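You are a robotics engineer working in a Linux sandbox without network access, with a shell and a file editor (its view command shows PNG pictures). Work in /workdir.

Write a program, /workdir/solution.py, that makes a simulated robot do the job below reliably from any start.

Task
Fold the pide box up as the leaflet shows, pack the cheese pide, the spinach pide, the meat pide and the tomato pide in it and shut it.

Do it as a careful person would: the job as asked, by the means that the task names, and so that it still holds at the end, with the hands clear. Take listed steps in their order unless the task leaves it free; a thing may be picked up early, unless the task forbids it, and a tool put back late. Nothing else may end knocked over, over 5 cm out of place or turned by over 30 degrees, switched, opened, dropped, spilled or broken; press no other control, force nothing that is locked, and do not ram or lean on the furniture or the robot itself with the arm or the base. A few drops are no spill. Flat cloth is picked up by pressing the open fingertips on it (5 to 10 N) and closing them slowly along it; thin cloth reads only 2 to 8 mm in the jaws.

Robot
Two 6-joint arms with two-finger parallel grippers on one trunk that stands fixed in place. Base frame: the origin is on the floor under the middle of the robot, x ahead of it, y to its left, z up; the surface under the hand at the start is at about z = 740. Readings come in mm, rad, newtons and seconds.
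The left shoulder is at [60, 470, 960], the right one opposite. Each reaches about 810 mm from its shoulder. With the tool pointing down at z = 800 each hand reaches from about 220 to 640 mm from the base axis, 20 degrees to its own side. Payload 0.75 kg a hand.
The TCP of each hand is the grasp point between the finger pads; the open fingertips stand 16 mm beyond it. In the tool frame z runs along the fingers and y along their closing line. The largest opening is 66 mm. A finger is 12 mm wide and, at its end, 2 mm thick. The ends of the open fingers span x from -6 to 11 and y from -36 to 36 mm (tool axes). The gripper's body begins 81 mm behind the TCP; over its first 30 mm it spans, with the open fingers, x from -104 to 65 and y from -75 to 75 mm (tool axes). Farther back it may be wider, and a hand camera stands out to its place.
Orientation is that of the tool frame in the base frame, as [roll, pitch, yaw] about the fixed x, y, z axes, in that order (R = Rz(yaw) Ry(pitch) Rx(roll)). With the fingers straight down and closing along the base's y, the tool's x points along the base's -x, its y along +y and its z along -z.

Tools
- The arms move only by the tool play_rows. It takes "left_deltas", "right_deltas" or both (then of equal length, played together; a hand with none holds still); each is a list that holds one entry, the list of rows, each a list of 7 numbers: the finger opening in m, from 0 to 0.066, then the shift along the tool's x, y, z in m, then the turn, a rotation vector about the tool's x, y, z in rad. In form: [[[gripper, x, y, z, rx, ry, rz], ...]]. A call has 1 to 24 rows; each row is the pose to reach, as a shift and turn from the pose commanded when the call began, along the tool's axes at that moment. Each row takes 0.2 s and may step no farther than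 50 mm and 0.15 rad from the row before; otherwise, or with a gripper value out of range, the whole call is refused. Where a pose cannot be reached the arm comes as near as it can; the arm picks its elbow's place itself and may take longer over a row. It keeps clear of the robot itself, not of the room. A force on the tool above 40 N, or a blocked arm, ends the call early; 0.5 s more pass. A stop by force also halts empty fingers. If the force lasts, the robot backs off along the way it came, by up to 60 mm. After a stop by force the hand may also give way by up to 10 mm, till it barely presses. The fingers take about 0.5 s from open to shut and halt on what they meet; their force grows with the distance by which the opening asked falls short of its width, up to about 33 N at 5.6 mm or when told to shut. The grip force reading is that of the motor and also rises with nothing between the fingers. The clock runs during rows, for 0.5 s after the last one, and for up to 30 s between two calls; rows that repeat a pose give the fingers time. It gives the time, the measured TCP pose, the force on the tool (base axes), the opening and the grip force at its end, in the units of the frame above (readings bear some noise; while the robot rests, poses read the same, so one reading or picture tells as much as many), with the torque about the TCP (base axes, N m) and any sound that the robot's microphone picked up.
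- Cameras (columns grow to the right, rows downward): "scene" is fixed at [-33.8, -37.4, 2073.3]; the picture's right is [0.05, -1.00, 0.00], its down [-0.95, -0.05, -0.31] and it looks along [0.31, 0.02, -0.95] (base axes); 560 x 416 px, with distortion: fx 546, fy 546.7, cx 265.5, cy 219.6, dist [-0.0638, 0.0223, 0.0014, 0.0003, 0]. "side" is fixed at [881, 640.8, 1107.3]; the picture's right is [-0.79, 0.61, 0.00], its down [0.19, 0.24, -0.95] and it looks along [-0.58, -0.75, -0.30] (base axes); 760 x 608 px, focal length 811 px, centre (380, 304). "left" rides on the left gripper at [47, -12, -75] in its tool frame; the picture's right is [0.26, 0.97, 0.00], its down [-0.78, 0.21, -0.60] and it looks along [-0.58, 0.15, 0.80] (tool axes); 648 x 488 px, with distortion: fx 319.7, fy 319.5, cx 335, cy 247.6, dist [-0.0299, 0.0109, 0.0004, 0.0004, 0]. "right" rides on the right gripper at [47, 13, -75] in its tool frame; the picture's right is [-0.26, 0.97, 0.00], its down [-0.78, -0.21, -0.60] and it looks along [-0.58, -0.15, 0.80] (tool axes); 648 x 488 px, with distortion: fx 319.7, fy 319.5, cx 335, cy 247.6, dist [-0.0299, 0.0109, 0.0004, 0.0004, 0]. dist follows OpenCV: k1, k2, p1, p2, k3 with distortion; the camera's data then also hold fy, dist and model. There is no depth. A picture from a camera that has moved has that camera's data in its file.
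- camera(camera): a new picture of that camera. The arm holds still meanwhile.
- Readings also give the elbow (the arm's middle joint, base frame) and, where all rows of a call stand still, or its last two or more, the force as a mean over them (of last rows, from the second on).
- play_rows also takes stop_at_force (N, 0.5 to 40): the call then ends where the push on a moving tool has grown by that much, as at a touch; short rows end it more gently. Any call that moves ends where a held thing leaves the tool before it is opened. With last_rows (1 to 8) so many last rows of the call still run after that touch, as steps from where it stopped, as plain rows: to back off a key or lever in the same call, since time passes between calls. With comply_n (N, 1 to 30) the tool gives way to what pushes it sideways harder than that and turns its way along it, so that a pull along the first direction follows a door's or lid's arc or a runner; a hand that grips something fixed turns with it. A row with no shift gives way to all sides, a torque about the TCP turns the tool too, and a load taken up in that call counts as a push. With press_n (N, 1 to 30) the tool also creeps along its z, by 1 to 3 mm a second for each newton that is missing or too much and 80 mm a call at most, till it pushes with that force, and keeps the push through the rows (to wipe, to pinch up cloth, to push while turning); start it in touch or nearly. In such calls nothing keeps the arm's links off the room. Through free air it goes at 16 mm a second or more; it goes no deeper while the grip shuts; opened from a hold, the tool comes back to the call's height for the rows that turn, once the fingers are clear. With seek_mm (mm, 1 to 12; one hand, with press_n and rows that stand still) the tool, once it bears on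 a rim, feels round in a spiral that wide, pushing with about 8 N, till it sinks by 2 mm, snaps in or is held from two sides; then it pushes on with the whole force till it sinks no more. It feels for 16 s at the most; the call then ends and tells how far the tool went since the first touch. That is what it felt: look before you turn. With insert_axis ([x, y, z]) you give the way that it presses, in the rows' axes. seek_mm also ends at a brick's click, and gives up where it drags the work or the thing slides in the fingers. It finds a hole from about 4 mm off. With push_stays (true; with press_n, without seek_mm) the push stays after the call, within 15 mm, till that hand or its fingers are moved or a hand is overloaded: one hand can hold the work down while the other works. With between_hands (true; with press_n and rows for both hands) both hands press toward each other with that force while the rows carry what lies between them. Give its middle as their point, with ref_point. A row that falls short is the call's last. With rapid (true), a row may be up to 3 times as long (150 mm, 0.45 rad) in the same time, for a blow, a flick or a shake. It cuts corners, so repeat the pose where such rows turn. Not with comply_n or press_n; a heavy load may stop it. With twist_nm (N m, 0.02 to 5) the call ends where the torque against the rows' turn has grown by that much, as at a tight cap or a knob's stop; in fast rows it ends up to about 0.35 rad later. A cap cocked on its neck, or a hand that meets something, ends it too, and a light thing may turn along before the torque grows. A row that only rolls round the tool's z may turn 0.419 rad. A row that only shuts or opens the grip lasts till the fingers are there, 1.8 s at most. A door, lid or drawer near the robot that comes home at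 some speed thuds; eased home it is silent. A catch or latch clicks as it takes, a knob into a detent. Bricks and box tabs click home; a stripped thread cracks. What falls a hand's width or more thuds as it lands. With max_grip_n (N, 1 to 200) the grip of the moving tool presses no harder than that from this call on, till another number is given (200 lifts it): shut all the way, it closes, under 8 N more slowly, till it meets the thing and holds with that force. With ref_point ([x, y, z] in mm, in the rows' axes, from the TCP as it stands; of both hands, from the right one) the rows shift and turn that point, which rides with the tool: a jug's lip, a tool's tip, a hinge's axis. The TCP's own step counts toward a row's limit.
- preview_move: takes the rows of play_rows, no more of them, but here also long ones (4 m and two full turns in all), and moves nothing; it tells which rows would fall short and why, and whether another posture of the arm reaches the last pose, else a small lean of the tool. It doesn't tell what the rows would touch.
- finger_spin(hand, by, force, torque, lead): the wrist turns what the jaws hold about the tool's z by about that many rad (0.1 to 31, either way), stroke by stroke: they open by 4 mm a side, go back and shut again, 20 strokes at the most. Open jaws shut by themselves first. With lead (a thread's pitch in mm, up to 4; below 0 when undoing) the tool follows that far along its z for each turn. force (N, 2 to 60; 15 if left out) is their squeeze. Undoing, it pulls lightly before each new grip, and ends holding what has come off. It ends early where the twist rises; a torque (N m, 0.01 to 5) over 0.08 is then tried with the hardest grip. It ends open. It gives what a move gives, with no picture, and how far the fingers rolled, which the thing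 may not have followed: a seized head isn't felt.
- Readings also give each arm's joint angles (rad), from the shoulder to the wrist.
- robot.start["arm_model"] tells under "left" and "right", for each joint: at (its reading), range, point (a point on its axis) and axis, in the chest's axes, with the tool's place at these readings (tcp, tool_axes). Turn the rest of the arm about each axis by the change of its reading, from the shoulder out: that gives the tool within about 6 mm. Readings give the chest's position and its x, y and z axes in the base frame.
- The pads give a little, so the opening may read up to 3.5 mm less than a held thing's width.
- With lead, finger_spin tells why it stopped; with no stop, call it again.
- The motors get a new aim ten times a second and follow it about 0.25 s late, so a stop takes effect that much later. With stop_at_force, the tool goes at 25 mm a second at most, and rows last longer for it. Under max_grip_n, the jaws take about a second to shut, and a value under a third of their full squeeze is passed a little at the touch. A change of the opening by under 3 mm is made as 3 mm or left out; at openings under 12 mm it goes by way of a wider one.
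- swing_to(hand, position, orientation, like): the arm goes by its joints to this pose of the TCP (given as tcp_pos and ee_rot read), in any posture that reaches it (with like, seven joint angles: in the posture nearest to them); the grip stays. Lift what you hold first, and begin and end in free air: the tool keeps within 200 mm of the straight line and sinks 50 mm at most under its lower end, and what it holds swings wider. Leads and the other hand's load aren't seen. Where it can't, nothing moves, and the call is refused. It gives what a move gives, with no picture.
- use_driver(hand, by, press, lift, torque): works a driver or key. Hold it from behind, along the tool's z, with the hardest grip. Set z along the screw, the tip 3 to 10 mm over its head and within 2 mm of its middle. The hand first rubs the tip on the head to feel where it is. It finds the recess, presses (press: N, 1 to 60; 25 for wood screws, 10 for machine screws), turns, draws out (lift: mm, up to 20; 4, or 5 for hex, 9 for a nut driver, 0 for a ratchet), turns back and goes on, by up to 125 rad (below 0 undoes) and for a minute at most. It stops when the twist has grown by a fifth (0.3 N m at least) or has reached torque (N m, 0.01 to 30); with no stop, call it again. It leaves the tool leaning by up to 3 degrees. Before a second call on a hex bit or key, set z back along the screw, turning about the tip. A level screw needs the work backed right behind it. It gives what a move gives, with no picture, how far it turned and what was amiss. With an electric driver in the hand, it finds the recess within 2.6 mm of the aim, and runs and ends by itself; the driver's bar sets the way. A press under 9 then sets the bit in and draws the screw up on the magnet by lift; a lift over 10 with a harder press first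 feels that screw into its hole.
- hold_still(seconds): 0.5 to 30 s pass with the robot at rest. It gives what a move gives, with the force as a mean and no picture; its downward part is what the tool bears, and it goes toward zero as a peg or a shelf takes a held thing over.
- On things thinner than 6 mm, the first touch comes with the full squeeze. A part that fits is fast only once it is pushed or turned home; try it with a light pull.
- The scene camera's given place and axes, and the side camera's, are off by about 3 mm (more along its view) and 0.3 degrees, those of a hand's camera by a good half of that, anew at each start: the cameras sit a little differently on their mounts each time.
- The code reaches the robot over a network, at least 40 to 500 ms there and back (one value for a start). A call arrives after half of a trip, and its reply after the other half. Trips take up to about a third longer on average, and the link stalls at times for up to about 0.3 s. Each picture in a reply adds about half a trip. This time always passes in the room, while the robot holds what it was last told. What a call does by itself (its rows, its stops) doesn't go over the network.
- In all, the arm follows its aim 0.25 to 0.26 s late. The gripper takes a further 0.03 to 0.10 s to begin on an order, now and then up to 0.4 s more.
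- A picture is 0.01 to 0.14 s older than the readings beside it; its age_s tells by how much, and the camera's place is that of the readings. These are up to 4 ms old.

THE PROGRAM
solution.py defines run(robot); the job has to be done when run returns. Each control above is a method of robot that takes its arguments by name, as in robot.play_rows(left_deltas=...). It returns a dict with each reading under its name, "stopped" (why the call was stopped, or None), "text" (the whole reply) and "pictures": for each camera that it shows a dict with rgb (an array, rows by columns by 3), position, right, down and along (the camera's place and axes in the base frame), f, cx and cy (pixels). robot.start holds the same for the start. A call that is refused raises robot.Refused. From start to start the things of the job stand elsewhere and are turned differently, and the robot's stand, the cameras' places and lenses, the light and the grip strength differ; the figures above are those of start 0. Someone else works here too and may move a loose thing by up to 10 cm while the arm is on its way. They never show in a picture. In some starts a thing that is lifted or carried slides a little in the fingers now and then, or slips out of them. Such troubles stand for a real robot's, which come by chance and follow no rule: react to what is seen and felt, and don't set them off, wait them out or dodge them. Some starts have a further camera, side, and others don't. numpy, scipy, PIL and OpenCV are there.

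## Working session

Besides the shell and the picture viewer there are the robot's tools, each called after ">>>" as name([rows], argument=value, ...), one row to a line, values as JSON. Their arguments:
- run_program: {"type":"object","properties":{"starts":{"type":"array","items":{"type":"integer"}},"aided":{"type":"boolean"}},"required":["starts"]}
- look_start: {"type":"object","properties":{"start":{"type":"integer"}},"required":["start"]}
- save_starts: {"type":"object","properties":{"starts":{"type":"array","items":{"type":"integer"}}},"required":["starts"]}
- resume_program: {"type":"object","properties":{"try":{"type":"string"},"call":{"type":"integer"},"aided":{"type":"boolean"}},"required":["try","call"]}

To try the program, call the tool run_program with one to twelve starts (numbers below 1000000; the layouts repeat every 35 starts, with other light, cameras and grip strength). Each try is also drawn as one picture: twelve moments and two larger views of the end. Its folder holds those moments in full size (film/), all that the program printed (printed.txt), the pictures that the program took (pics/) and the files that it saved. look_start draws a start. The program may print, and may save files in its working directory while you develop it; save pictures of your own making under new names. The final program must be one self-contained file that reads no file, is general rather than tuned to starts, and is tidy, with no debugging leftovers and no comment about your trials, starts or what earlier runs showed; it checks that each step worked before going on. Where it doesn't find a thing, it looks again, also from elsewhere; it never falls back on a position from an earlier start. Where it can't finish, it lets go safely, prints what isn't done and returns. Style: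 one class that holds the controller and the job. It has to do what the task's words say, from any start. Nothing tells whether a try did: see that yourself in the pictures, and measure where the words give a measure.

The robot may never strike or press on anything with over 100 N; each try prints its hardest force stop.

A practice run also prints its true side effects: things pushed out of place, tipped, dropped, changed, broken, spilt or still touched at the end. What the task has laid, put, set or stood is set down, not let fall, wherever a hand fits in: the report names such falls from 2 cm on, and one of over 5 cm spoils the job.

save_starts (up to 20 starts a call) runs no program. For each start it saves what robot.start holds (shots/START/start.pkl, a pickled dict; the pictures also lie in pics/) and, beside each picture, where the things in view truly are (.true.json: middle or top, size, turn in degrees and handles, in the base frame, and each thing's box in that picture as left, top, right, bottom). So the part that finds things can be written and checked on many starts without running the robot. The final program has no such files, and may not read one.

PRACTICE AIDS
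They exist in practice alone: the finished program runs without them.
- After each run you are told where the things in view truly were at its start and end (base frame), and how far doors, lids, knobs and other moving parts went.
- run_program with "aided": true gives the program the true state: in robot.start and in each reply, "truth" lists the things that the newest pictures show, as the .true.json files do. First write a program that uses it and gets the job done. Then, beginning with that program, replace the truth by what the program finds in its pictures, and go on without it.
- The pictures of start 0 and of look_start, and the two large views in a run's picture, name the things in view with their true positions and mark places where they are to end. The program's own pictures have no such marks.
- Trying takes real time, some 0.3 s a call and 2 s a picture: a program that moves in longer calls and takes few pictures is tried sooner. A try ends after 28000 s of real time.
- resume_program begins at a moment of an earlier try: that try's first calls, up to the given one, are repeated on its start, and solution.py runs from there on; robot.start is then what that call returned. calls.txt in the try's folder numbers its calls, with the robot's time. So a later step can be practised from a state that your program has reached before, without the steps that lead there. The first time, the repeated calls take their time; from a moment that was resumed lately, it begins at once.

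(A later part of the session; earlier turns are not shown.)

```bash
cd /workdir; cat dev/core.py; cat dev/exp.py; cat solution.py
```

```text
import numpy as np, time, pickle, cv2, copy
from scipy.spatial.transform import Rotation as Rot
np.set_printoptions(precision=1,suppress=True,linewidth=200)
HANDS=('left','right'); DRY=[]
def vec(*a): return np.array(a,float)
def rx(a): c,s=np.cos(a),np.sin(a); return np.array([[1,0,0],[0,c,-s],[0,s,c]])
def ry(a): c,s=np.cos(a),np.sin(a); return np.array([[c,0,s],[0,1,0],[-s,0,c]])
def rz(a): c,s=np.cos(a),np.sin(a); return np.array([[c,-s,0],[s,c,0],[0,0,1]])
def Rx(d): return rx(np.radians(d))
def Ry(d): return ry(np.radians(d))
def Rz(d): return rz(np.radians(d))
def rotvec(R): return Rot.from_matrix(R).as_rotvec()
def turn(v): return cv2.Rodrigues(np.asarray(v,float))[0]
def wrap(a): return (a+np.pi)%(2*np.pi)-np.pi
DOWN=np.diag([-1.,1,-1])
SHOULDER={'left':vec(60,470,960),'right':vec(60,-470,960)}
SIGN={'left':vec(-1,1,1,-1,1,-1),'right':vec(1,1,1,1,1,1)}
UPPER=vec(59.55,0,300); L1=np.hypot(300,59.55); A1=np.arctan2(59.55,300); L2=300.; L3=199.7
def slack(h,q):
    """Sag and half dead band of each joint."""
    p,R,ax,pt=frames(h,q); e,w=pt[2],pt[3]
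    t=sum(np.cross(c-pt[0],[0,0,-m])@ax[1] for c,m in ((pt[0]*.2+e*.8,.00785),((e+w)/2,.00883),(w+R[:,2]*80,.00883)))
    return vec(0,2.17*t-9,0.5,0,1,0)/1000,vec(2.8,6.9+1.71*abs(t),7.8,2.5,4.7,2.5)/1000
def frames(h,q):
    R1=rz(q[0]); R2=R1@ry(q[1]); e=SHOULDER[h]+R2@UPPER; R3=R2@ry(q[2]); w=e+R3[:,2]*L2
    R4=R3@rz(q[3]); R6=R4@ry(q[4])@rz(q[5])
    return w+R6[:,2]*L3,R6,np.array([[0,0,1],R1[:,1],R1[:,1],R3[:,2],R4[:,1],R6[:,2]]),np.array([SHOULDER[h],SHOULDER[h],e,w,w,w])
def fk(h,q): return frames(h,q)[:2]
def ik(h,p,R):
    w=p-R[:,2]*L3-SHOULDER[h]; q1=np.arctan2(w[1],w[0]); r=np.hypot(w[0],w[1])
    c=(r*r+w[2]**2-L1*L1-L2*L2)/(2*L1*L2)
    if abs(c)>1: return None
    b=np.arccos(c); q2=np.arctan2(r,w[2])-np.arctan2(L2*np.sin(b),L1+L2*np.cos(b))-A1; q3=b+A1
    M=(rz(q1)@ry(q2+q3)).T@R
    return vec(q1,q2,q3,np.arctan2(M[1,2],M[0,2]),np.arccos(np.clip(M[2,2],-1,1)),np.arctan2(M[2,1],-M[2,0]))
KP=vec(170,280,330,60,150,15)
RUB=vec(0.15,0.7,1.2,0.18,0.35,0.02)
def six(F): return np.r_[F,np.zeros(6-len(F))]
def jac(h,q):
    p,R,ax,pt=frames(h,q); return np.vstack([np.cross(ax,p-pt).T/1000,ax.T])
class Arms:
    def __init__(s,robot):
        s.robot=robot; s.marks={}; s.r=robot.start; s.log=[]; s.pics=[]; s.n=0; s.out=open('out.txt','w',buffering=1)
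        if 'left_joint angles' not in s.r: return
        s.cmd={h:(s.read_pose(h)[0]+[0,0,3],DOWN) for h in HANDS}
        s.aim={h:s.joints(h) for h in HANDS}; s.side={h:np.zeros(6) for h in HANDS}; s.bias={h:np.zeros(12) for h in HANDS}
        s.cov={h:np.diag(np.r_[[.005]*3,[.003]*3,[.001,.005,.004,.002,.002,.001],[.001,.003,.002,.001,.001,.001]]**2) for h in HANDS}
        s.gap={h:66. for h in HANDS}; s.off={h:np.zeros(6) for h in HANDS}; s.load={h:np.zeros(3) for h in HANDS}; s.way={h:np.zeros(6) for h in HANDS}
        s.truth={t['name']:t for t in (s.r.get('truth') or [])}
    def say(s,*a): print(f'[{s.n} {s.r["time_s"]:.0f}s]',*a,file=s.out)
    def read_pose(s,h): return np.array(s.r[h+'_tcp_pos']),Rot.from_euler('xyz',s.r[h+'_ee_rot']).as_matrix()
    def joints(s,h): return np.array(s.r[h+'_joint angles'])[[0,1,3,4,5,6]]*SIGN[h]
    def force(s,h):
        """Force on the fingertips, with the joints' friction taken out."""
        J=jac(h,s.joints(h)); t=J.T@np.r_[s.r[h+'_wrist_force'],s.r[h+'_torque']]+RUB*s.way[h]; w=1/(RUB*.4+.1)
        return np.linalg.lstsq(J[:3].T*w[:,None],t*w,rcond=None)[0]
    def error(s,h,q): return s.off[h]
    def true_fk(s,h,q): return fk(h,q+s.error(h,q))
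    def true_ik(s,h,p,R):
        q=ik(h,p,R)
        if q is None: raise ValueError(f'{h} cannot reach {p}')
        return q-s.error(h,q-s.error(h,q))
    def pose(s,h):
        q=s.joints(h); p,R=s.true_fk(h,q); return p+s.read_pose(h)[0]-fk(h,q)[0],R
    def goal(s,h): return s.true_fk(h,s.aim[h])
    def give(s,h,q,F): return jac(h,q).T@six(F)/KP
    def play(s,paths,learn=True,hold=0,**kw):
        """paths: hand -> [(joints, gap, force)], played together."""
        n=max(len(p) for p in paths.values()); seq={}; start={h:s.joints(h) for h in paths}
        for h,p in paths.items():
            p=list(p)+[p[-1]]*(n-len(p)+hold); seq[h]=[]; last=s.aim[h]; s.side[h]=np.zeros(6)
            for q,g,F in p:
                give=s.give(h,q,F); c=q+give; step=np.clip((q-last)/0.002,-1,1)
                if step.any() or not s.side[h].any(): s.side[h]=step+(1-abs(step))*np.clip(give/0.008,-1,1)
                last=q
                sag,band=slack(h,q); c=c-sag-s.bias[h][:6]+(band+s.bias[h][6:])*s.side[h]; c[2]=max(c[2],0.3)
                seq[h].append((*fk(h,c),g))
            s.aim[h],s.gap[h],s.load[h]=p[-1]
        rows={h:[] for h in seq}; last={h:s.cmd[h] for h in seq}
        for i in range(n+hold):
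            d={h:(seq[h][i][0]-last[h][0],rotvec(last[h][1].T@seq[h][i][1])) for h in seq}
            m=int(max(1,max(np.ceil(max(np.linalg.norm(a)/49,np.linalg.norm(b)/0.147)) for a,b in d.values())))
            for h in seq:
                rows[h]+=[(last[h][0]+d[h][0]*(k+1)/m,last[h][1]@turn(d[h][1]*(k+1)/m),seq[h][i][2]) for k in range(m)]; last[h]=seq[h][i][:2]
        n=len(next(iter(rows.values()))); per=int(np.ceil(n/np.ceil(n/24)))
        for i in range(0,n,per):
            a={}
            for h,p in rows.items():
                p0,R0=s.cmd[h]
                a[h+'_deltas']=[[[float(np.clip(g,0,66))/1000,*(R0.T@(q-p0)/1000),*rotvec(R0.T@R)] for q,R,g in p[i:i+per]]]
                s.cmd[h]=p[i:i+per][-1][:2]
                F=np.eye(18); F[:3,3:6]=np.cross(np.eye(3),s.cmd[h][0]-p0).T/1000; s.cov[h]=F@s.cov[h]@F.T
            s.r=s.robot.play_rows(**a,**kw); s.n+=1
            extra=[l for l in s.r['text'].split('\n') if not l.split(':')[0] in s.r and 'allow a turn' not in l and 'stops so far' not in l]
            if extra or s.r['stopped']: s.say('   !!',s.r['stopped'],extra)
            if s.r['stopped'] or 'out of reach' in s.r['text']:
                for h in rows:
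                    s.cmd[h]=s.read_pose(h); s.aim[h]=s.joints(h); s.side[h]=np.zeros(6); s.load[h]=np.zeros(3)
                    s.cov[h][:6,:6]+=np.diag([.005]*3+[.015]*3)**2
                return False
        for h in rows:
            q=s.joints(h); moved=np.abs(q-start[h]); s.way[h]=np.where(moved>0.002,s.side[h],s.way[h]*(s.way[h]*s.side[h]>0))
            s.log.append((h,s.aim[h].copy(),q,s.side[h].copy(),s.bias[h].copy(),np.r_[s.r[h+'_wrist_force'],s.r[h+'_torque']],learn,ik(h,*s.cmd[h])))
            if learn and s.aim[h][2]>0.5 and not s.load[h].any(): s.learn(h,q,moved)
        return True
    def learn(s,h,q,moved):
        P=s.cov[h]; P[6:12,6:12]+=np.diag(vec(.5,2,2,.5,1,.5)/1000)**2*min(1,moved[:3].max()/.3)
        H=np.c_[np.linalg.inv(jac(h,q)),np.eye(6),-np.diag(s.side[h])]
        noise=np.where((moved>.004)&(abs(s.side[h])>.99),vec(1.5,1.5,2,3,2.5,3),vec(4,20,10,5,6,5))/1000
        K=P@H.T@np.linalg.inv(H@P@H.T+np.diag(noise**2)); x=K@(q-s.aim[h]); s.cov[h]=P-K@H@P
        s.cmd[h]=(s.cmd[h][0]+x[:3]*1000,turn(x[3:6])@s.cmd[h][1]); s.bias[h]=s.bias[h]+x[6:]
    def line(s,h,pts,v=35,w=7):
        """pts: [(position, orientation, gap, force)], None keeps; straight tool paths, v mm and w degrees a row."""
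        p0,R0=s.goal(h); g0=s.gap[h]; F0=six(s.load[h]); out=[]
        for p,R,g,*F in pts:
            p=p0 if p is None else np.array(p,float); R=R0 if R is None else R; g=g0 if g is None else g; F=six(F[0]) if F else np.zeros(6)
            d=rotvec(R0.T@R); n=int(max(1,np.ceil(np.linalg.norm(p-p0)/v),np.ceil(np.degrees(np.linalg.norm(d))/w),np.ceil(np.linalg.norm(F-F0)/5)))
            out+=[(s.true_ik(h,p0+(p-p0)*t,R0@turn(d*t)),g0+(g-g0)*t,F0+(F-F0)*t) for t in np.arange(1,n+1)/n]
            p0,R0,g0,F0=p,R,g,F
        return out
    def jline(s,h,p,R,g=None,F=None,v=40):
        q0=s.aim[h]; q=s.true_ik(h,np.array(p,float),R); p0,R0=s.goal(h)
        n=int(max(1,np.ceil(np.linalg.norm(p-p0)/v),np.ceil(np.abs(q-q0).max()/0.125)))
        return [(q0+(q-q0)*(i+1)/n,s.gap[h] if g is None else g,np.zeros(3)) for i in range(n)]
    def go(s,h,p,R=None,g=None,v=35,w=7,**kw): return s.play({h:s.line(h,[(p,R,g)],v,w)},**kw)
    def show(s,h,tag=''):
        p,R=s.pose(h); c,C=s.goal(h)
        s.say(tag,h,'goal',c,'d',p-c,'rot',np.degrees(rotvec(R@C.T)),'F',s.force(h),'gap',s.r[h+'_finger_gap'],'gf',s.r[h+'_grasp_force'])
    def look(s,c):
        r=s.robot.camera(camera=c); s.n+=1
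        s.seen={t['name']:t for t in (r.get('truth') or [])}; s.truth.update(s.seen)
        p=r['pictures'][c]; p['name']=c; p['q']={h:s.joints(h) for h in HANDS}; p['tool']={h:s.read_pose(h) for h in HANDS}; p['side']={h:s.side[h].copy() for h in HANDS}
        p['gap']={h:s.r[h+'_finger_gap'] for h in HANDS}; p['truth']=s.seen; p['n']=s.n
        s.pics.append(p); return p
    def angles(s,c='scene',tag=''):
        s.look(c); b=s.seen.get('pide box')
        s.say(tag,'box',(b['centre'],b['yaw'],b['tilt']) if b else None,{n[9:]:t['now'] for n,t in s.seen.items() if 'now' in t and abs(t['now'])>0.6})
    def now(s,n): return 45 if DRY else s.truth['pide box '+n]['now']
    def dump(s):
        s.mark(); pickle.dump((s.log,s.pics),open('log.pkl','wb')); pickle.dump(s.marks,open('marks.pkl','wb'))
    def mark(s,name='end'):
        s.marks[name]=copy.deepcopy({k:v for k,v in s.__dict__.items() if k not in ('robot','log','pics','out','marks','r')}|{'r':{k:v for k,v in s.r.items() if k!='pictures'}}); s.say('MARK',name,s.n)
    def resume(s,run,name='end'):
        s.__dict__.update(pickle.load(open(f'/workdir/runs/{run}/marks.pkl','rb'))[name])
from core import *
from util import boxpose
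OFF={25:{'left':[-49,-7,16,73,-76,108],'right':[-17,13,-17,10,45,-27]}}
TIP=np.array([[-4,0,16],[6,0,16],[-4,1.5,16],[6,1.5,16]])
class Exp(Arms):
    def __init__(s,robot,start=25,resume=None):
        super().__init__(robot)
        if resume: return s.resume(*resume)
        s.off={h:np.array(OFF[start][h])/1000 for h in HANDS}; s.dz={h:0. for h in HANDS}
        s.setbox()
    def setbox(s):
        o,y=boxpose(s.truth) if not any(abs(t.get('now',0))>1 for t in s.truth.values()) else (s.truth['pide box']['centre'][:2],s.truth['pide box']['yaw'])
        s.o=vec(*o,740); s.B=Rz(y)
    def tool(s,h,tip,R,f=0,g=0,F=(0,0,0),low=True):
        """TCP pose in the base frame for the pad tip of finger f (box frame); with low, tip z is that of its lowest corner."""
        loc=vec(1,f*g/2,16); p=np.array(tip,float)-R@loc
        if low:
            c=np.vstack([(TIP*[1,k,1]+[0,k*g/2,0]) for k in ((f,) if f else (-1,1))]); p[2]=tip[2]-(c@R.T)[:,2].min()
        F=s.B@np.array(F,float)
        return s.o+s.B@p+[0,0,s.dz[h]],s.B@R,g,np.r_[F,np.cross(s.B@R@loc/1000,F)]
    def tip(s,h,f=0):
        p,R=s.pose(h); return s.B.T@(p+R@vec(1,f*s.r[h+'_finger_gap']/2,16)-s.o)-[0,0,s.dz[h]]
    def to(s,h,pts,v=35,w=7,**kw): return s.play({h:s.line(h,pts,v,w)},**kw)
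    def fly(s,h,pt): s.play({h:s.jline(h,*pt)})
    def st(s,h,f=0,tag=''):
        s.say(tag,h,'tip',s.tip(h,f),'err',s.B.T@(s.pose(h)[0]-s.goal(h)[0]),'F',s.B.T@s.force(h),'gap',s.r[h+'_finger_gap'],s.r[h+'_grasp_force'])
    def press(s,h,tip,R,f=0,g=0,force=6,keep=0):
        tip=np.array(tip,float)
        s.to(h,[s.tool(h,tip+[0,0,14],R,f,g),s.tool(h,tip+[0,0,8],R,f,g)],v=20); s.st(h,f,'above'); d=-3.; F0=s.force(h)[2]
        while True:
            d+=3
            s.to(h,[s.tool(h,tip-[0,0,d],R,f,g)],v=5,learn=False); s.st(h,f,'press')
            if s.force(h)[2]-F0>force or d>14: break
        s.dz[h]+=s.pose(h)[0][2]-s.tool(h,tip,R,f,g)[0][2]; s.say('dz',s.dz[h])
        if keep: s.to(h,[s.tool(h,tip,R,f,g,(0,0,-keep))],learn=False); s.st(h,f,'keep')
        else: s.aim[h]=s.true_ik(h,*s.tool(h,tip,R,f,g)[:2]); s.load[h]=vec(0,0,-6)
    def drag(s,spots,o,yaw,F=8,v=8):
        """spots: hand -> (tip, R, f, g) in the box frame; the hands already press there."""
        o0,y0=s.o.copy(),np.degrees(np.arctan2(s.B[1,0],s.B[0,0])); n=int(np.ceil(max(np.linalg.norm(vec(*o,740)-o0),abs(yaw-y0)*3)/v)); P={h:[] for h in spots}
        for t in np.arange(1,n+1)/n:
            s.o=o0+(vec(*o,740)-o0)*t; s.B=Rz(y0+(yaw-y0)*t)
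            for h,sp in spots.items():
                p,R,g,f=s.tool(h,*sp,F=(0,0,-F)); P[h].append((s.true_ik(h,p,R),g,f))
        s.play(P,learn=False)
    def up(s,h,d=40): s.to(h,[(s.goal(h)[0],None,None),(s.goal(h)[0]+[0,0,d],None,None)],v=20)
    def pin(s,h,panel,ang,xy,R,g,F=(0,0,0),z=0):
        """TCP at a point of a panel, orientation given in the panel's flat frame."""
        t,M=place(panel,ang); return s.o+s.B@(t+M@vec(*xy,1.45+z))+[0,0,s.dz[h]],s.B@M@R,g,s.B@np.array(F,float)
HINGE={'right side':(None,111.5,0,(0,-1,0)),'left side':(None,-111.5,0,(0,1,0)),
 'right front ear':('right side',0,-83.1,(-1,0,0)),'left front ear':('left side',0,-83.1,(-1,0,0)),
 'right back ear':('right side',0,83.3,(1,0,0)),'left back ear':('left side',0,83.3,(1,0,0)),
 'front wall':(None,0,-86.5,(-1,0,0)),'wall top':('front wall',0,-134.4,(-1,0,0)),'inner wall':('wall top',0,-141.2,(-1,0,0)),
 'back wall':(None,0,86.7,(1,0,0)),'lid':('back wall',0,134.7,(1,0,0)),'lid flap':('lid',0,297.7,(1,0,0)),
 'right lid wing':('lid',107,0,(0,-1,0)),'left lid wing':('lid',-107,0,(0,1,0))}
def place(n,ang):
    if n is None: return np.zeros(3),np.eye(3)
    par,x,y,ax=HINGE[n]; t,M=place(par,ang); R=turn(np.radians(ang.get(n,0))*vec(*ax)); c=vec(x,y,1.45)
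    return t+M@(c-R@c),M@R
def at(n,ang,x,y,z=0):
    t,M=place(n,ang); return t+M@vec(x,y,1.45+z)
def frame(y,b):
    y=np.array(y,float); b=np.array(b,float); z=-(b-(b@y)*y); z/=np.linalg.norm(z); return np.c_[np.cross(y,z),y,z]
def pinch(a,h,panel,ang,xy,b,g,back=7,F=(0,0,0),flip=1):
    """Jaws round a panel: the point `back` mm behind the tips at xy of the panel."""
    t,M=place(panel,ang); R=frame(flip*M[:,2],b); return a.tool(h,t+M@vec(*xy,1.45)+R[:,2]*back,R,0,g,F,low=False)
from util import LOC
def refit(a,c='scene',tag=''):
    a.angles(c,tag)
    if DRY: return
    ang={n[9:]:t['now'] for n,t in a.truth.items() if 'now' in t}; a.ang=ang
    P=[(at(n,ang,*l)[:2],a.seen['pide box '+n]['centre'][:2]) for n,l in LOC.items() if 'pide box '+n in a.seen]
    if 'pide box inside' in a.seen: P.append(((0,1.5),a.seen['pide box inside'].get('top',a.seen['pide box inside'].get('centre'))[:2]))
    if 'pide box' in a.seen: P.append(((0,0),a.seen['pide box']['centre'][:2]))
    A,B=(np.array(x,float) for x in zip(*P)); H=(A-A.mean(0)).T@(B-B.mean(0)); y=np.arctan2(H[0,1]-H[1,0],H[0,0]+H[1,1])
    a.B=rz(y); a.o=vec(*(B.mean(0)-a.B[:2,:2]@A.mean(0)),740); a.say('   fit',a.o[:2],round(np.degrees(y),1),len(P),np.abs(A@a.B[:2,:2].T+a.o[:2]-B).max().round(1))
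def after(rest,al): return rest+.61*max(0,al-rest-13.6)
def held(a,h,panel,ang,xy,Rloc,g,F=(0,0,0),dz=0):
    """Rigid grasp: tips at xy of the panel, tool orientation given in the panel's flat frame."""
    t,M=place(panel,ang); return a.tool(h,t+M@vec(*xy,1.45)+[0,0,dz],M@Rloc,0,g,F,low=False)
def steps(a0,a1,d=7): n=int(np.ceil(abs(a1-a0)/d)); return [a0+(a1-a0)*(i+1)/n for i in range(n)]
def sidewall(a,h,sx,rest=16):
    W=('left' if sx<0 else 'right')+' side'; E=W[:-4]+'front ear'; lam=10; X=sx*133
    def R(phi): return Rx(-phi)@Ry(-sx*lam)@DOWN
    def edge(al): c,s=np.cos(np.radians(al)),np.sin(np.radians(al)); return vec(X,-83.1-59.5*c-1.5*s,1.45+59.5*s-1.5*c)
    th=-33; o=(edge(rest)[2]-2.5)/np.cos(np.radians(th)); d=vec(0,np.sin(np.radians(-th)),-np.cos(np.radians(th)))
    def ride(al,back=0,g=None):
        r=np.radians(al-th); return a.tool(h,edge(al)+o*d+[0,-back,0],R(th),-1,o/np.tan(r)+3/np.sin(r)-2 if g is None else g,low=False)
    p=ride(rest,16,45)
    a.to(h,[(a.goal(h)[0]+[0,-5,18],None,66),(p[0]+[0,0,25],p[1],45)]); a.to(h,[p],v=10); a.st(h,-1,'before the ear')
    a.to(h,[ride(rest,0,40),ride(rest)]+[ride(al) for al in steps(rest,90+th,7)]+[ride(90+th,0,0)],v=8,learn=False,hold=2); a.st(h,0,'pinched'); a.angles(h)
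    xy=(X,-83.1-59.5+o)
    def loc(gam): return Rx(90)@Ry(sx*gam)@DOWN
    a.to(h,[held(a,h,E,{E:e},xy,loc(-lam),0) for e in steps(90+th,113)+steps(113,78)+steps(78,113)+steps(113,88)],learn=False)
    a.to(h,[held(a,h,E,{E:88},xy,loc(-lam),25)],learn=False,hold=1); refit(a,h,'ear set'); a.mark('ear'+W)
    b=0
    for l0,l1 in ((8,45),(-5,45),(-15,45)):
        gam=b-l0; top=min(92,gam+l1); xy=(sx*(111.5+27-gam/6),-83.1-14-gam/8)
        a.to(h,[held(a,h,E,{E:88,W:b},xy,loc(gam),20)],v=15,learn=False); a.to(h,[held(a,h,E,{E:88,W:b},xy,loc(gam),0)],learn=False); a.st(h,0,'grasp')
        a.to(h,[held(a,h,E,{E:88,W:w},xy,loc(gam),0) for w in steps(b,top)],learn=False); a.st(h,0,top); a.angles(h)
        r=after(b,top); path=[]
        if top==92:
            for k in range(2): path+=steps(top,r+10)+steps(r+10,top); r=after(r,top)
        a.to(h,[held(a,h,E,{E:88,W:w},xy,loc(gam),0) for w in path+steps(top,r+4)]+[held(a,h,E,{E:88,W:r+4},xy,loc(gam),20)],learn=False,hold=1)
        a.say('expect',r); refit(a,h); b=r if DRY else a.ang[W]
    a.up(h,70); a.mark(W)
def cs(d): return np.cos(np.radians(d)),np.sin(np.radians(d))
def settle(peak): return min(peak,max(10,.57*(peak-11)))
class Crease:
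    """A fold line: points and tool poses round it, in the box frame. `at` is the flat coordinate along the line."""
    def __init__(s,name,ang={},at=0.):
        par,x,y,ax=HINGE[name]; t,M=place(par,ang); s.w=M@vec(*ax); s.n=M[:,2]; s.u=np.cross(s.n,s.w)
        s.c=t+M@(vec(x,y,1.45)+at*np.abs(ax)); s.name=name
    def out(s,al): c,n=cs(al); return s.u*c+s.n*n
    def point(s,al,r,t=0.): return s.c+r*s.out(al)+t*s.out(al+90)
    def jaws(s,phi,lam=0.,flip=1):
        """Tool tilted phi with the fold and lam toward +w; finger `flip` is the outer one."""
        c,n=cs(lam); return frame(flip*s.out(phi),s.out(phi+90)*c+s.w*n)
def prise(a,h,C,r,lam,flip,inner=2.,top=36):
    """Pinch-up of a flat panel of length r."""
    f=-flip; tip=C.point(0,-inner,1.55); out=C.point(0,65-inner,-1.45)
    def R(phi): return C.jaws(phi,lam,flip)
    a.fly(h,a.tool(h,tip+[0,0,70],R(-7),f,66))
    a.to(h,[a.tool(h,tip+[0,0,20],R(-7),f,66)],v=20); a.to(h,[a.tool(h,out+[0,0,8],R(-7),-f,66)],v=20); a.st(h,-f)
    a.to(h,[a.tool(h,out,R(-7),-f,66,(0,0,-14))],v=4,learn=False); a.st(h,-f,'outer'); zo=a.tip(h,-f)[2]
    a.to(h,[a.tool(h,tip,R(1),f,66,(0,0,-14))],w=3,learn=False); a.st(h,f,'inner'); zi=a.tip(h,f)[2]
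    def gapz(): return (a.tip(h,-f)[2]-zo)-(a.tip(h,f)[2]-zi)
    phi=1-np.degrees((gapz()-.5)/65); a.dz[h]+=zi-a.tool(h,tip,R(1),f,66)[0][2]+a.dz[h]+740-(a.B.T@a.true_fk(h,a.aim[h])[1]@vec(1,f*33,16))[2]
    a.to(h,[a.tool(h,tip,R(phi),f,66,(0,0,-18))],w=3,learn=False); a.st(h,f,'level'); a.say('phi',phi,'outer above table',gapz(),'dz',a.dz[h])
    d=phi+np.degrees(2.5/62)
    def pt(al,sq=5,F=18):
        e=C.point(al,r,-1)-tip; return a.tool(h,tip,R(d+np.degrees(np.arctan2(e@C.n,e@C.u))),f,np.linalg.norm(e)-sq,(0,0,-F))
    a.to(h,[pt(0,0),pt(0,3),pt(0,5),pt(0,5)],learn=False); a.st(h,f,'squeezed')
    a.to(h,[pt(al) for al in steps(0,top,4)],learn=False); a.st(h,f,top); a.angles(h)
    a.to(h,[pt(al) for al in steps(top,18,4)]+[pt(16,2),pt(16,-1),pt(16,-4)],learn=False); a.st(h,f,'released'); a.angles(h)
def ride(a,h,C,r,rest,phi,lam,flip,o=None,g0=45):
    """Takes a raised panel by its faces; returns the overlap."""
    R=C.jaws(phi,lam,flip); b=C.out(phi+90); o=o or (C.point(rest,r,-1.5)[2]-2.5-abs(5*cs(lam)[1]))/b[2]
    def pt(al,back=0,g=None):
        c,n=cs(al-phi); return a.tool(h,C.point(al,r,-1.5)-o*b+back*C.u,R,flip,(lambda x:x*(x>4))(min(g0,o*c/n+3/n-2)) if g is None else g,low=False)
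    p=pt(rest,12,g0)
    a.to(h,[(p[0]+[0,0,o+22],p[1],g0)]); a.to(h,[p],v=10); a.st(h,flip,'before '+C.name)
    a.to(h,[pt(rest,0,g0-3),pt(rest)]+[pt(al) for al in steps(rest,90+phi,7)]+[pt(90+phi,0,0)],v=8,learn=False,hold=2); a.st(h,0,'pinched')
    return o
def bend(a,h,C,s,al,lam,flip,g=0,F=(0,0,0)): return a.tool(h,C.point(al,s),C.jaws(al-90,lam,flip),0,g,F,low=False)
def lift(a,h,d=50,g=None): a.to(h,[(a.goal(h)[0]+[0,0,d],None,g)])
def raise_wall(a,h,sx,strokes=((8,45),(-5,45))):
    W=('left' if sx<0 else 'right')+' side'; E=W[:-4]+'front ear'; C=Crease(E,{},sx*131); lam=10*sx
    prise(a,h,C,59.5,lam,-1); a.mark('prised'+W); lift(a,h,15,66)
    C=Crease(E,{},sx*133); o=ride(a,h,C,59.5,14,-33,lam,-1)
    a.to(h,[bend(a,h,C,59.5-o,e,lam,-1) for e in steps(57,88)]+[bend(a,h,C,59.5-o,88,lam,-1,12)],learn=False)
    def loc(gam): return Rx(90)@Ry(sx*gam)@DOWN
    b=0
    for l0,l1 in strokes:
        gam=b-l0; top=min(92,gam+l1); xy=(sx*(111.5+27-gam/6),-83.1-14-gam/8)
        a.to(h,[held(a,h,E,{E:88,W:b},xy,loc(gam),12)],v=15,learn=False); a.to(h,[held(a,h,E,{E:88,W:b},xy,loc(gam),0)],learn=False); a.st(h,0,'grasp')
        a.to(h,[held(a,h,E,{E:88,W:w},xy,loc(gam),0) for w in steps(b,top)],learn=False); a.st(h,0,top); a.angles(h); r=settle(top-2)
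        a.to(h,[held(a,h,E,{E:88,W:w},xy,loc(gam),0) for w in steps(top,r+4)]+[held(a,h,E,{E:88,W:r+4},xy,loc(gam),12)],learn=False,hold=1); b=r
    lift(a,h,60,50); refit(a,h,'raised'); a.mark('raised'+W)
def break_wall(a,h,sx,rest,phi,at=-45,lam=15):
    W=('left' if sx<0 else 'right')+' side'; C=Crease(W,{},at); lam=lam*sx; flip=-sx
    o=ride(a,h,C,48.1,rest,phi,lam,flip,o=20,g0=60); a.angles(h); s=48.1-o
    a.to(h,[bend(a,h,C,s,al,lam,flip) for al in steps(90+phi,112)],learn=False); a.st(h); a.angles(h)
    a.to(h,[bend(a,h,C,s,al,lam,flip) for al in steps(112,136)],learn=False); a.st(h); a.angles(h); a.mark('over'+W)
    def push(al):
        phi=np.interp(al,[136,172],[46,3]); F=np.interp(al,[136,145,172],[0,10,16]); g=np.interp(al,[136,140,172],[0,8,30])
        return a.tool(h,C.point(al,s,-1.5),C.jaws(phi,lam,flip),flip,g,(0,0,-F),low=False)
    a.to(h,[push(al) for al in steps(136,172,4)],learn=False); a.st(h,flip); a.angles(h)
    a.to(h,[push(al) for al in steps(172,136,4)]+[bend(a,h,C,s,al,lam,flip) for al in steps(136,92)]+[bend(a,h,C,s,92,lam,flip,30)],learn=False); a.st(h); lift(a,h,60); refit(a,h,'broken'); a.mark('broken'+W)
def shove(a,o,yaw):
    L,Rr='left','right'; sp={L:((-10,110,3),Rx(-30)@DOWN,0,0),Rr:((-10,-90,3),Rx(30)@DOWN,0,0)}
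    a.play({h:a.jline(h,*a.tool(h,vec(*t)+[0,0,50],R)) for h,(t,R,f,g) in sp.items()})
    a.play({h:a.line(h,[a.tool(h,vec(*t)+[0,0,10],R)],v=15) for h,(t,R,f,g) in sp.items()})
    a.play({h:a.line(h,[a.tool(h,t,R,F=(0,0,-7))],v=4) for h,(t,R,f,g) in sp.items()},learn=False)
    for h in sp: a.st(h)
    y0=np.degrees(np.arctan2(a.B[1,0],a.B[0,0])); d=vec(*o,740)-a.o; a.drag(sp,(vec(*o,740)+d*(5/np.linalg.norm(d)))[:2],yaw+np.clip(yaw-y0,-3,3),F=7)
    refit(a,'left','dragged')
    a.play({h:a.line(h,[(a.pose(h)[0],None,None),(a.pose(h)[0]+[0,0,60],None,None)]) for h in sp},learn=False); refit(a,'scene','dragged')
def hold(a,h,xy,F=9,R=None):
    R=Rx(-30 if h=='left' else 30)@DOWN if R is None else R
    a.fly(h,a.tool(h,[*xy,75],R)); a.to(h,[a.tool(h,[*xy,10],R)],v=20); a.to(h,[a.tool(h,[*xy,3],R,F=(0,0,-F))],v=4,learn=False); a.st(h,0,'holds')
def unhold(a,h,d=70): a.to(h,[(a.pose(h)[0],None,None),(a.pose(h)[0]+[0,0,d],None,None)],learn=False)
def raise_wall2(a,h,sx,top=85):
    W=('left' if sx<0 else 'right')+' side'; E=W[:-4]+'front ear'; lam=10*sx
    lift(a,h,15,66); C=Crease(E,{},sx*135); o=ride(a,h,C,59.5,14,-33,lam,-1)
    a.to(h,[bend(a,h,C,59.5-o,e,lam,-1) for e in steps(57,90)],learn=False)
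    P=(sx*136,-142.6+o-6)
    def pt(w,g=0,F=0):
        c,n=cs(np.interp(w,[0,top],[10,45])); t=Crease(W).out(w+90+62)
        return pinch(a,h,E,{E:90,W:w},P,(-sx*n,0,c),g,back=6,F=F*t)
    for w0,w1 in ((0,30),(30,60),(60,top)):
        a.to(h,[pt(w,0,5) for w in steps(w0,w1,5)],learn=False); a.st(h,0,w1); a.angles(h)
    r=settle(top); t,M=place(E,{E:90,W:top}); Rl=M.T@a.B.T@pt(top)[1]
    def back(w,e,g=0):
        t,M=place(E,{E:e,W:w}); return a.tool(h,t+M@(vec(*P,1.45)+6*Rl[:,2]),M@Rl,0,g,low=False)
    a.to(h,[back(w,90) for w in steps(top,r+4)]+[back(r+4,90,30),back(r+4,80,60)],learn=False,hold=1)
    lift(a,h,50,60); refit(a,h,'raised'); a.mark('raised'+W)

def raise_wall3(a,h,sx,lean=18,over=132,emax=55):
    W=('left' if sx<0 else 'right')+' side'; E=W[:-4]+'front ear'; lam=lean*sx
    lift(a,h,15,66); C=Crease(E,{},sx*136); o=ride(a,h,C,59.5,14,emax-90,lam,-1)
    P=(sx*(136-6*cs(lean)[1]),-142.6+o-6)
    def pt(w,e=None,g=0,F=0):
        e=np.interp(w,[0,35,85],[emax,emax-5,0]) if e is None else e; c,n=cs(np.interp(w,[0,85],[-lean,60])); t,M=place(E,{E:e,W:w})
        return pinch(a,h,E,{E:e,W:w},P,M@vec(sx*n,-c,0),g,back=6,F=F*Crease(W).out(w+90+e*.7))
    for w0,w1 in ((0,40),(40,85)):
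        a.to(h,[pt(w,F=5) for w in steps(w0,w1,5)],learn=False,max_grip_n=16); a.st(h,0,w1); a.angles(h)
    a.look('left')
    a.to(h,[pt(w,0) for w in steps(85,over,6)],learn=False,max_grip_n=200); a.st(h,0,over); a.angles(h); r=settle(over)
    a.to(h,[pt(w,0) for w in steps(over,r+6)]+[pt(r+6,0,25)],learn=False,hold=1)
    p,R=a.goal(h); a.to(h,[(p-R[:,2]*35,None,None)]); refit(a,h,'raised'); a.mark('raised'+W)
def flatten(a,h,C,s,rest,top,tool,M=.5,d=7):
    """Presses a panel over with the closed fingertips; tool(al) gives the orientation."""
    def pt(al,off=0,F=0): return a.tool(h,C.point(al,s,-3.5-off),tool(al),0,0,F*C.out(al+90),low=False)
    p=pt(rest,14); a.fly(h,(p[0]+[0,0,40],p[1],0)); a.to(h,[p],v=15); a.st(h,0,'behind '+C.name)
    def F(al): return M/s*1000*np.clip((al-rest)/(top-rest),0,1)
    a.to(h,[pt(al,0,F(al)) for al in [rest]+steps(rest,top,d)],v=8,learn=False); a.st(h,0,'flat'); a.angles(h); r=settle(top)
    a.to(h,[pt(al,0,M/s*1000*np.clip((al-r)/(top-r),0,1)*.6) for al in steps(top,r-8,d*1.5)]+[pt(r-8,10)],v=12,learn=False); lift(a,h,45); refit(a,h,'rest')

def side_names(sx,end='front'): n='left' if sx<0 else 'right'; return n+' side',f'{n} {end} ear'
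def turn_ear(a,h,sx,end,w0,e0,flip,peak=158,w=82,near=False):
    W,E=side_names(sx,end); r=45 if end=='front' else 41
    def pt(e,g=0,wp=w,up=0):
        C=Crease(E,{W:wp},sx*141); D=Crease(E,{W:w}); b=Crease(W).out(w)
        return a.tool(h,C.point(e,r)+up*b,frame(flip*D.out(e+90),b),0,g,low=False)
    if not near: a.fly(h,pt(e0,30,w0,45))
    a.to(h,[pt(e0,26,w0,4),pt(e0,26,w0)],v=15); a.st(h,0,'round '+E)
    a.to(h,[pt(e0,0,w0),pt(e0,0,w0),pt(e0+8)]+[pt(e) for e in steps(e0+8,peak,8)],w=8.3,learn=False); a.st(h,0,peak); a.angles(h); r0=settle(peak)
    a.to(h,[pt(e) for e in steps(peak,r0+2,8)]+[pt(r0+2,16),pt(r0+2,16),pt(r0+2,16,w,40)],w=8.3,learn=False); refit(a,h,'turned'); a.mark(E)
def raise_wall4(a,h,sx,lean=18,fin=90,over=136,emax=55,peak=162):
    W,E=side_names(sx); lam=lean*sx
    lift(a,h,15,66); C=Crease(E,{},sx*136); o=ride(a,h,C,59.5,14,emax-90,lam,-1)
    P=(sx*(136-6*cs(lean)[1]),-142.6+o-6)
    def pt(w,e,g=0,F=0,b=fin,up=0):
        c,n=cs(b); t,M=place(E,{E:e,W:w})
        return pinch(a,h,E,{E:e,W:w},P,M@vec(sx*n,-c,0),g,back=6-up,F=F*Crease(W).out(w+90+e*.7))
    a.to(h,[pt(w,emax,F=5,b=np.interp(w,[0,85],[-lean,fin])) for w in steps(0,85,5)],learn=False,max_grip_n=16); a.st(h,0,85); a.angles(h)
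    a.to(h,[pt(85+(emax-e)/7,e) for e in steps(emax,0,7)]+[pt(w,0) for w in steps(93,over,6)],learn=False,max_grip_n=200); a.st(h,0,over); a.angles(h)
    a.to(h,[pt(w,0) for w in steps(over,90)]+[pt(max(84,90-e/8),e) for e in steps(0,peak,8)],w=8.3,learn=False); a.st(h,0,peak); a.angles(h); r=settle(peak)
    a.to(h,[pt(84,e) for e in steps(peak,r+2,8)]+[pt(84,r+2,16),pt(84,r+2,16),pt(84,r+2,16,up=45)],w=8.3,learn=False); refit(a,h,'raised'); a.mark('raised'+W)
def carry(a,h,sx,o,yaw,Y=-40,w=70):
    W,E=side_names(sx); C=Crease(W,{},Y); flip=sx
    def pt(g,up=0): return a.tool(h,C.point(w,30)+up*C.out(w+8),C.jaws(w+8-90,15*sx,-flip),0,g,low=False)
    a.fly(h,pt(36,45)); a.to(h,[pt(36)],v=15); a.to(h,[pt(0),pt(0)],learn=False); a.st(h,0,'wall')
    a.o=vec(*o,740); a.B=Rz(yaw); a.to(h,[pt(0)],v=10,w=2); a.to(h,[pt(36),pt(36),pt(36,45)],learn=False); refit(a,h,'carried')
import sys; sys.path.insert(0,'/workdir/dev')
from exp import *
def run(robot):
    a=Exp(robot)
    try:
        L,h='left','right'
        shove(a,(310,-65),4); a.mark('dragged')
        hold(a,L,(-30,10)); 
        prise(a,h,Crease('right front ear',{},131),59.5,0,-1); a.mark('prised')
        raise_wall4(a,h,1,0); unhold(a,L); a.mark('far')
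        carry(a,h,1,(345,-65),4); a.mark('carried')
        hold(a,L,(30,10)); 
        prise(a,h,Crease('left front ear',{},-131),59.5,-20,-1); a.mark('prised2')
        raise_wall4(a,h,-1,20,84); a.mark('near')
    finally: a.dump()
```

View /workdir/start0/pics/000_side.png

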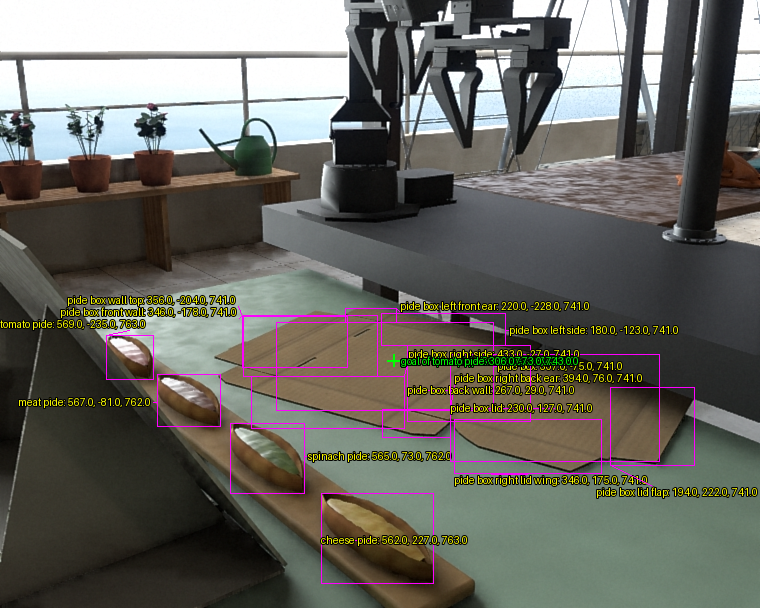

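```bash
cd /workdir; ls runs; cat dev/util.py dev/mont.py dev/dry.py dev2/t1.py; ls shots/25 shots/25/pics; python3 -c "
import json
for t in json.load(open('shots/25/pics/000_scene.true.json')): print(t)
" | cut -c1-420
```

```text
003_start0
004_start26
005_start25
005_start26
005_start30
006_start16
006_start17
006_start25
007_start25
008_start25
009_start25
010_start25
011_start25
012_start25
013_start25
014_start25
015_start25
016_start25
017_start25
018_start25
019_start25
020_start25
021_start25
022_start25
023_start25
024_start25
025_start25
026_start25
027_start25
028_start25
029_start25
030_start25
031_start25
032_start25
import numpy as np, json, pickle, cv2, glob, os
from scipy.spatial.transform import Rotation as Rot
np.set_printoptions(precision=2,suppress=True,linewidth=200)
def Rm(rpy): return Rot.from_euler('xyz',rpy).as_matrix()
def Rz(a): return Rot.from_euler('z',a,degrees=True).as_matrix()
def Ry(a): return Rot.from_euler('y',a,degrees=True).as_matrix()
def Rx(a): return Rot.from_euler('x',a,degrees=True).as_matrix()
def loadpic(path):
    c=json.load(open(path[:-4]+'.json')); c['rgb']=cv2.imread(path)[:,:,::-1].copy(); return c
def camRt(c):
    R=np.array([c['right'],c['down'],c['along']],float).T
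    u,s,vt=np.linalg.svd(R); return u@vt,np.array(c['position'],float)
def proj(c,P,Rt=None):
    R,t=Rt if Rt is not None else camRt(c)
    Q=(np.asarray(P,float)-t)@R
    x=Q[...,0]/Q[...,2]; y=Q[...,1]/Q[...,2]
    d=c.get('dist'); 
    if d is not None:
        r2=x*x+y*y; k=1+d[0]*r2+d[1]*r2*r2
        x,y=x*k+2*d[2]*x*y+d[3]*(r2+2*x*x), y*k+d[2]*(r2+2*y*y)+2*d[3]*x*y
    return np.stack([c['f']*x+c['cx'],c.get('fy',c['f'])*y+c['cy']],-1)
def ray(c,uv,Rt=None):
    R,t=Rt if Rt is not None else camRt(c)
    K=np.array([[c['f'],0,c['cx']],[0,c.get('fy',c['f']),c['cy']],[0,0,1]])
    n=cv2.undistortPoints(np.array(uv,float).reshape(-1,1,2),K,np.array(c.get('dist',[0]*5),float)).reshape(-1,2)
    return t,np.c_[n,np.ones(len(n))]@R.T
def onplane(c,uv,z,Rt=None):
    t,d=ray(c,uv,Rt); return t+d*((z-t[2])/d[:,2])[:,None]
def truth(s):
    T={}
    for f in glob.glob(f'/workdir/shots/{s}/pics/*.true.json'):
        for t in json.load(open(f))['things']: T[t['name']]=t
    return T
LOC={'right back ear':(135.5,110.5),'left back ear':(-135.5,110.5),'right lid wing':(125.5,219.7),'left lid wing':(-125.5,219.7),'back wall':(0,110.8),'lid':(0,216.3),'right side':(135.6,0),'left side':(-135.6,0),'front wall':(0,-110.6),'lid flap':(0,317.6),'left front ear':(-135.5,-112.4),'right front ear':(135.5,-112.4),'wall top':(0,-138.2),'inner wall':(0,-165)}
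def boxpose(T):
    A=[(0,0)];B=[T['pide box']['centre'][:2]]
    for n,l in LOC.items():
        if 'pide box '+n in T: A.append(l);B.append(T['pide box '+n]['centre'][:2])
    A=np.array(A,float);B=np.array(B);a=A-A.mean(0);b=B-B.mean(0)
    yaw=np.degrees(np.arctan2((a[:,0]*b[:,1]-a[:,1]*b[:,0]).sum(),(a*b).sum())) if len(A)>2 else T['pide box']['yaw']
    c=B.mean(0)-Rz(yaw)[:2,:2]@A.mean(0)
    return c,yaw
def rectify(c,org,yaw,xr,yr,s,z=743,Rt=None):
    X,Y=np.meshgrid(np.arange(xr[1],xr[0],-1/s),np.arange(yr[1],yr[0],-1/s),indexing='ij')
    P=np.stack([X,Y,X*0],-1)@Rz(yaw).T+[org[0],org[1],z]
    uv=proj(c,P,Rt).astype(np.float32)
    return cv2.remap(c['rgb'],uv[...,0],uv[...,1],cv2.INTER_CUBIC)
def save(p,im): cv2.imwrite(p,np.ascontiguousarray(im[:,:,::-1]))
import sys,glob,cv2,numpy as np
d=sys.argv[1]; sel=sys.argv[2]; cols=int(sys.argv[3]) if len(sys.argv)>3 else 4; w=int(sys.argv[4]) if len(sys.argv)>4 else 420
f=[x for x in sorted(glob.glob(d+'/pics/*.png'),key=lambda x:int(x.split('/')[-1].split('_')[0])) if '/000_' not in x]
f=eval('f['+sel+']') if ':' in sel else [f[int(i)] for i in sel.split(',')]
ims=[]
for x in f:
    im=cv2.resize(cv2.imread(x),(w,w*3//4),interpolation=cv2.INTER_AREA)
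    if x.endswith('t.png'): im=im[::-1,::-1].copy()
    cv2.putText(im,x.split('/')[-1][:-4],(4,16),0,.5,(0,255,255),1); ims.append(im)
while len(ims)%cols: ims.append(ims[0]*0)
cv2.imwrite('/tmp/v.png',np.vstack([np.hstack(ims[i:i+cols]) for i in range(0,len(ims),cols)]))
"""Runs solution.py against an ideal robot, to catch unreachable poses and typos."""
import sys,runpy,os,numpy as np,collections
sys.path.insert(0,'/workdir/dev'); import core,exp
os.makedirs('/tmp/dry',exist_ok=True); os.chdir('/tmp/dry')
from scipy.spatial.transform import Rotation as Rot
worst={}; near={}
def play(s,paths,learn=True,hold=0,**kw):
    for h,p in paths.items():
        for q,g,F in p:
            c=q+s.give(h,q,F)
            if c[2]<.5 or q[2]<.5 or abs(q[3])>2.8 or abs(q[5])>2.8 or q[4]>2.15 or q[4]<.25 or q[1]>1.2: worst[(s.n,h)]=np.round(q,2)
            P,R=s.true_fk(h,q); G=np.array([[x*(1-t)+X*t,y*(g/2+2+20*t),16-62*t] for t in np.linspace(0,1,8) for x,X in ((-4,-30),(6,18)) for y in (-1,1)]+[[x,y,z] for x in (-104,-55) for y in (-22,22) for z in (-98,-135)]+[[x,y,z] for x in (45,65) for y in (-24,24) for z in (-76,-95)]+[[x,y,z] for x in (-30,14) for y in (-max(52,42+g/2),max(52,42+g/2)) for z in (-70,-105)])@R.T+P
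            d=np.hypot(np.clip(G[:,0]-178,0,None),np.clip(G[:,2]-838,0,None)).min()
            if d<min(25,near.get((s.n,h),99)): near[(s.n,h)]=d
        s.aim[h],s.gap[h],s.load[h]=p[-1]; q=s.aim[h]; P,R=core.fk(h,q); j=q*core.SIGN[h]
        s.r[h+'_joint angles']=[j[0],j[1],0,*j[2:]]; s.r[h+'_tcp_pos']=P; s.r[h+'_ee_rot']=Rot.from_matrix(R).as_euler('xyz'); s.r[h+'_finger_gap']=s.gap[h]
    s.n+=1; s.r['time_s']+=.9+.2*max(len(p) for p in paths.values()); return True
core.Arms.play=play; core.Arms.look=lambda s,c:None; core.Arms.angles=lambda s,c='',tag='':None; core.Arms.dump=lambda s:print('time',s.r['time_s'],'calls',s.n)
core.DRY.append(1)
import pickle,util
S=int(sys.argv[1]) if len(sys.argv)>1 else 25
class Rb: start=pickle.load(open(f'/workdir/shots/{S}/start.pkl','rb'))|{'truth':list(util.truth(S).values())}
if len(sys.argv)>2: Rb.start={}
runpy.run_path('/workdir/solution.py')['run'](Rb())
np.set_printoptions(precision=2)
for k,v in worst.items(): print(k,v)
print('stand',{k:round(v) for k,v in near.items()})
import sys,pickle,time; sys.path.insert(0,'/workdir/dev')
from eyes import *
import util
np.set_printoptions(precision=1,suppress=True,linewidth=200)
class T(Eyes):
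    def __init__(s,S): s.reply=pickle.load(open(f'/workdir/shots/{S}/start.pkl','rb')); s.q=None; s.start_estimate()
    def read_pose(s,h): return vec(*s.reply[h+'_tcp_pos']),Rotation.from_euler('xyz',s.reply[h+'_ee_rot']).as_matrix()
    def opening(s,h): return s.gap[h] if s.q else 66.
    def joints(s,h): return s.q[h] if s.q else np.array(s.reply[h+'_joint angles'])[[0,1,3,4,5,6]]*JOINT_SIGN[h]
def draw(a,p):
    im=p['rgb'].copy(); px,f,m,_=a.debug
    for u,ff,mm in zip(px,f,m): cv2.circle(im,tuple(np.rint(u).astype(int)),1,(0,0,255) if ff else (255,0,0) if mm else (255,255,0),-1)
    return im
if __name__=='__main__':
  ims=[]
  for S in range(35):
    a=T(S); t=time.time(); p=a.prepare('scene',a.reply['pictures']['scene']); a.forget(BOX,(100,100,30),(330,-30,8))
    st=a.sweep(p,170,32); t1=time.time()-t; a.state,a.doubt,f,m=a.fit(p,st,7); c,y=util.boxpose(util.truth(S))
    print(S,'sweep',st[BOX]-[*c,y],'fit',a.state[BOX]-[*c,y],f.sum(),m.sum(),'t %.1f %.1f'%(t1,time.time()-t),[round(a.sight_fingers([a.prepare(h,a.reply['pictures'][h])]),2) for h in HANDS]); ims.append(cv2.resize(draw(a,p),(400,297),interpolation=cv2.INTER_AREA))
  util.save('/tmp/v.png',np.vstack([np.hstack(ims[i:i+4]) for i in range(0,16,4)]))
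shots/25:
pics
start.pkl

shots/25/pics:
000_left.json
000_left.png
000_left.true.json
000_right.json
000_right.png
000_right.true.json
000_scene.json
000_scene.png
000_scene.true.json
000_side.json
000_side.png
000_side.true.json
time_s
things
```

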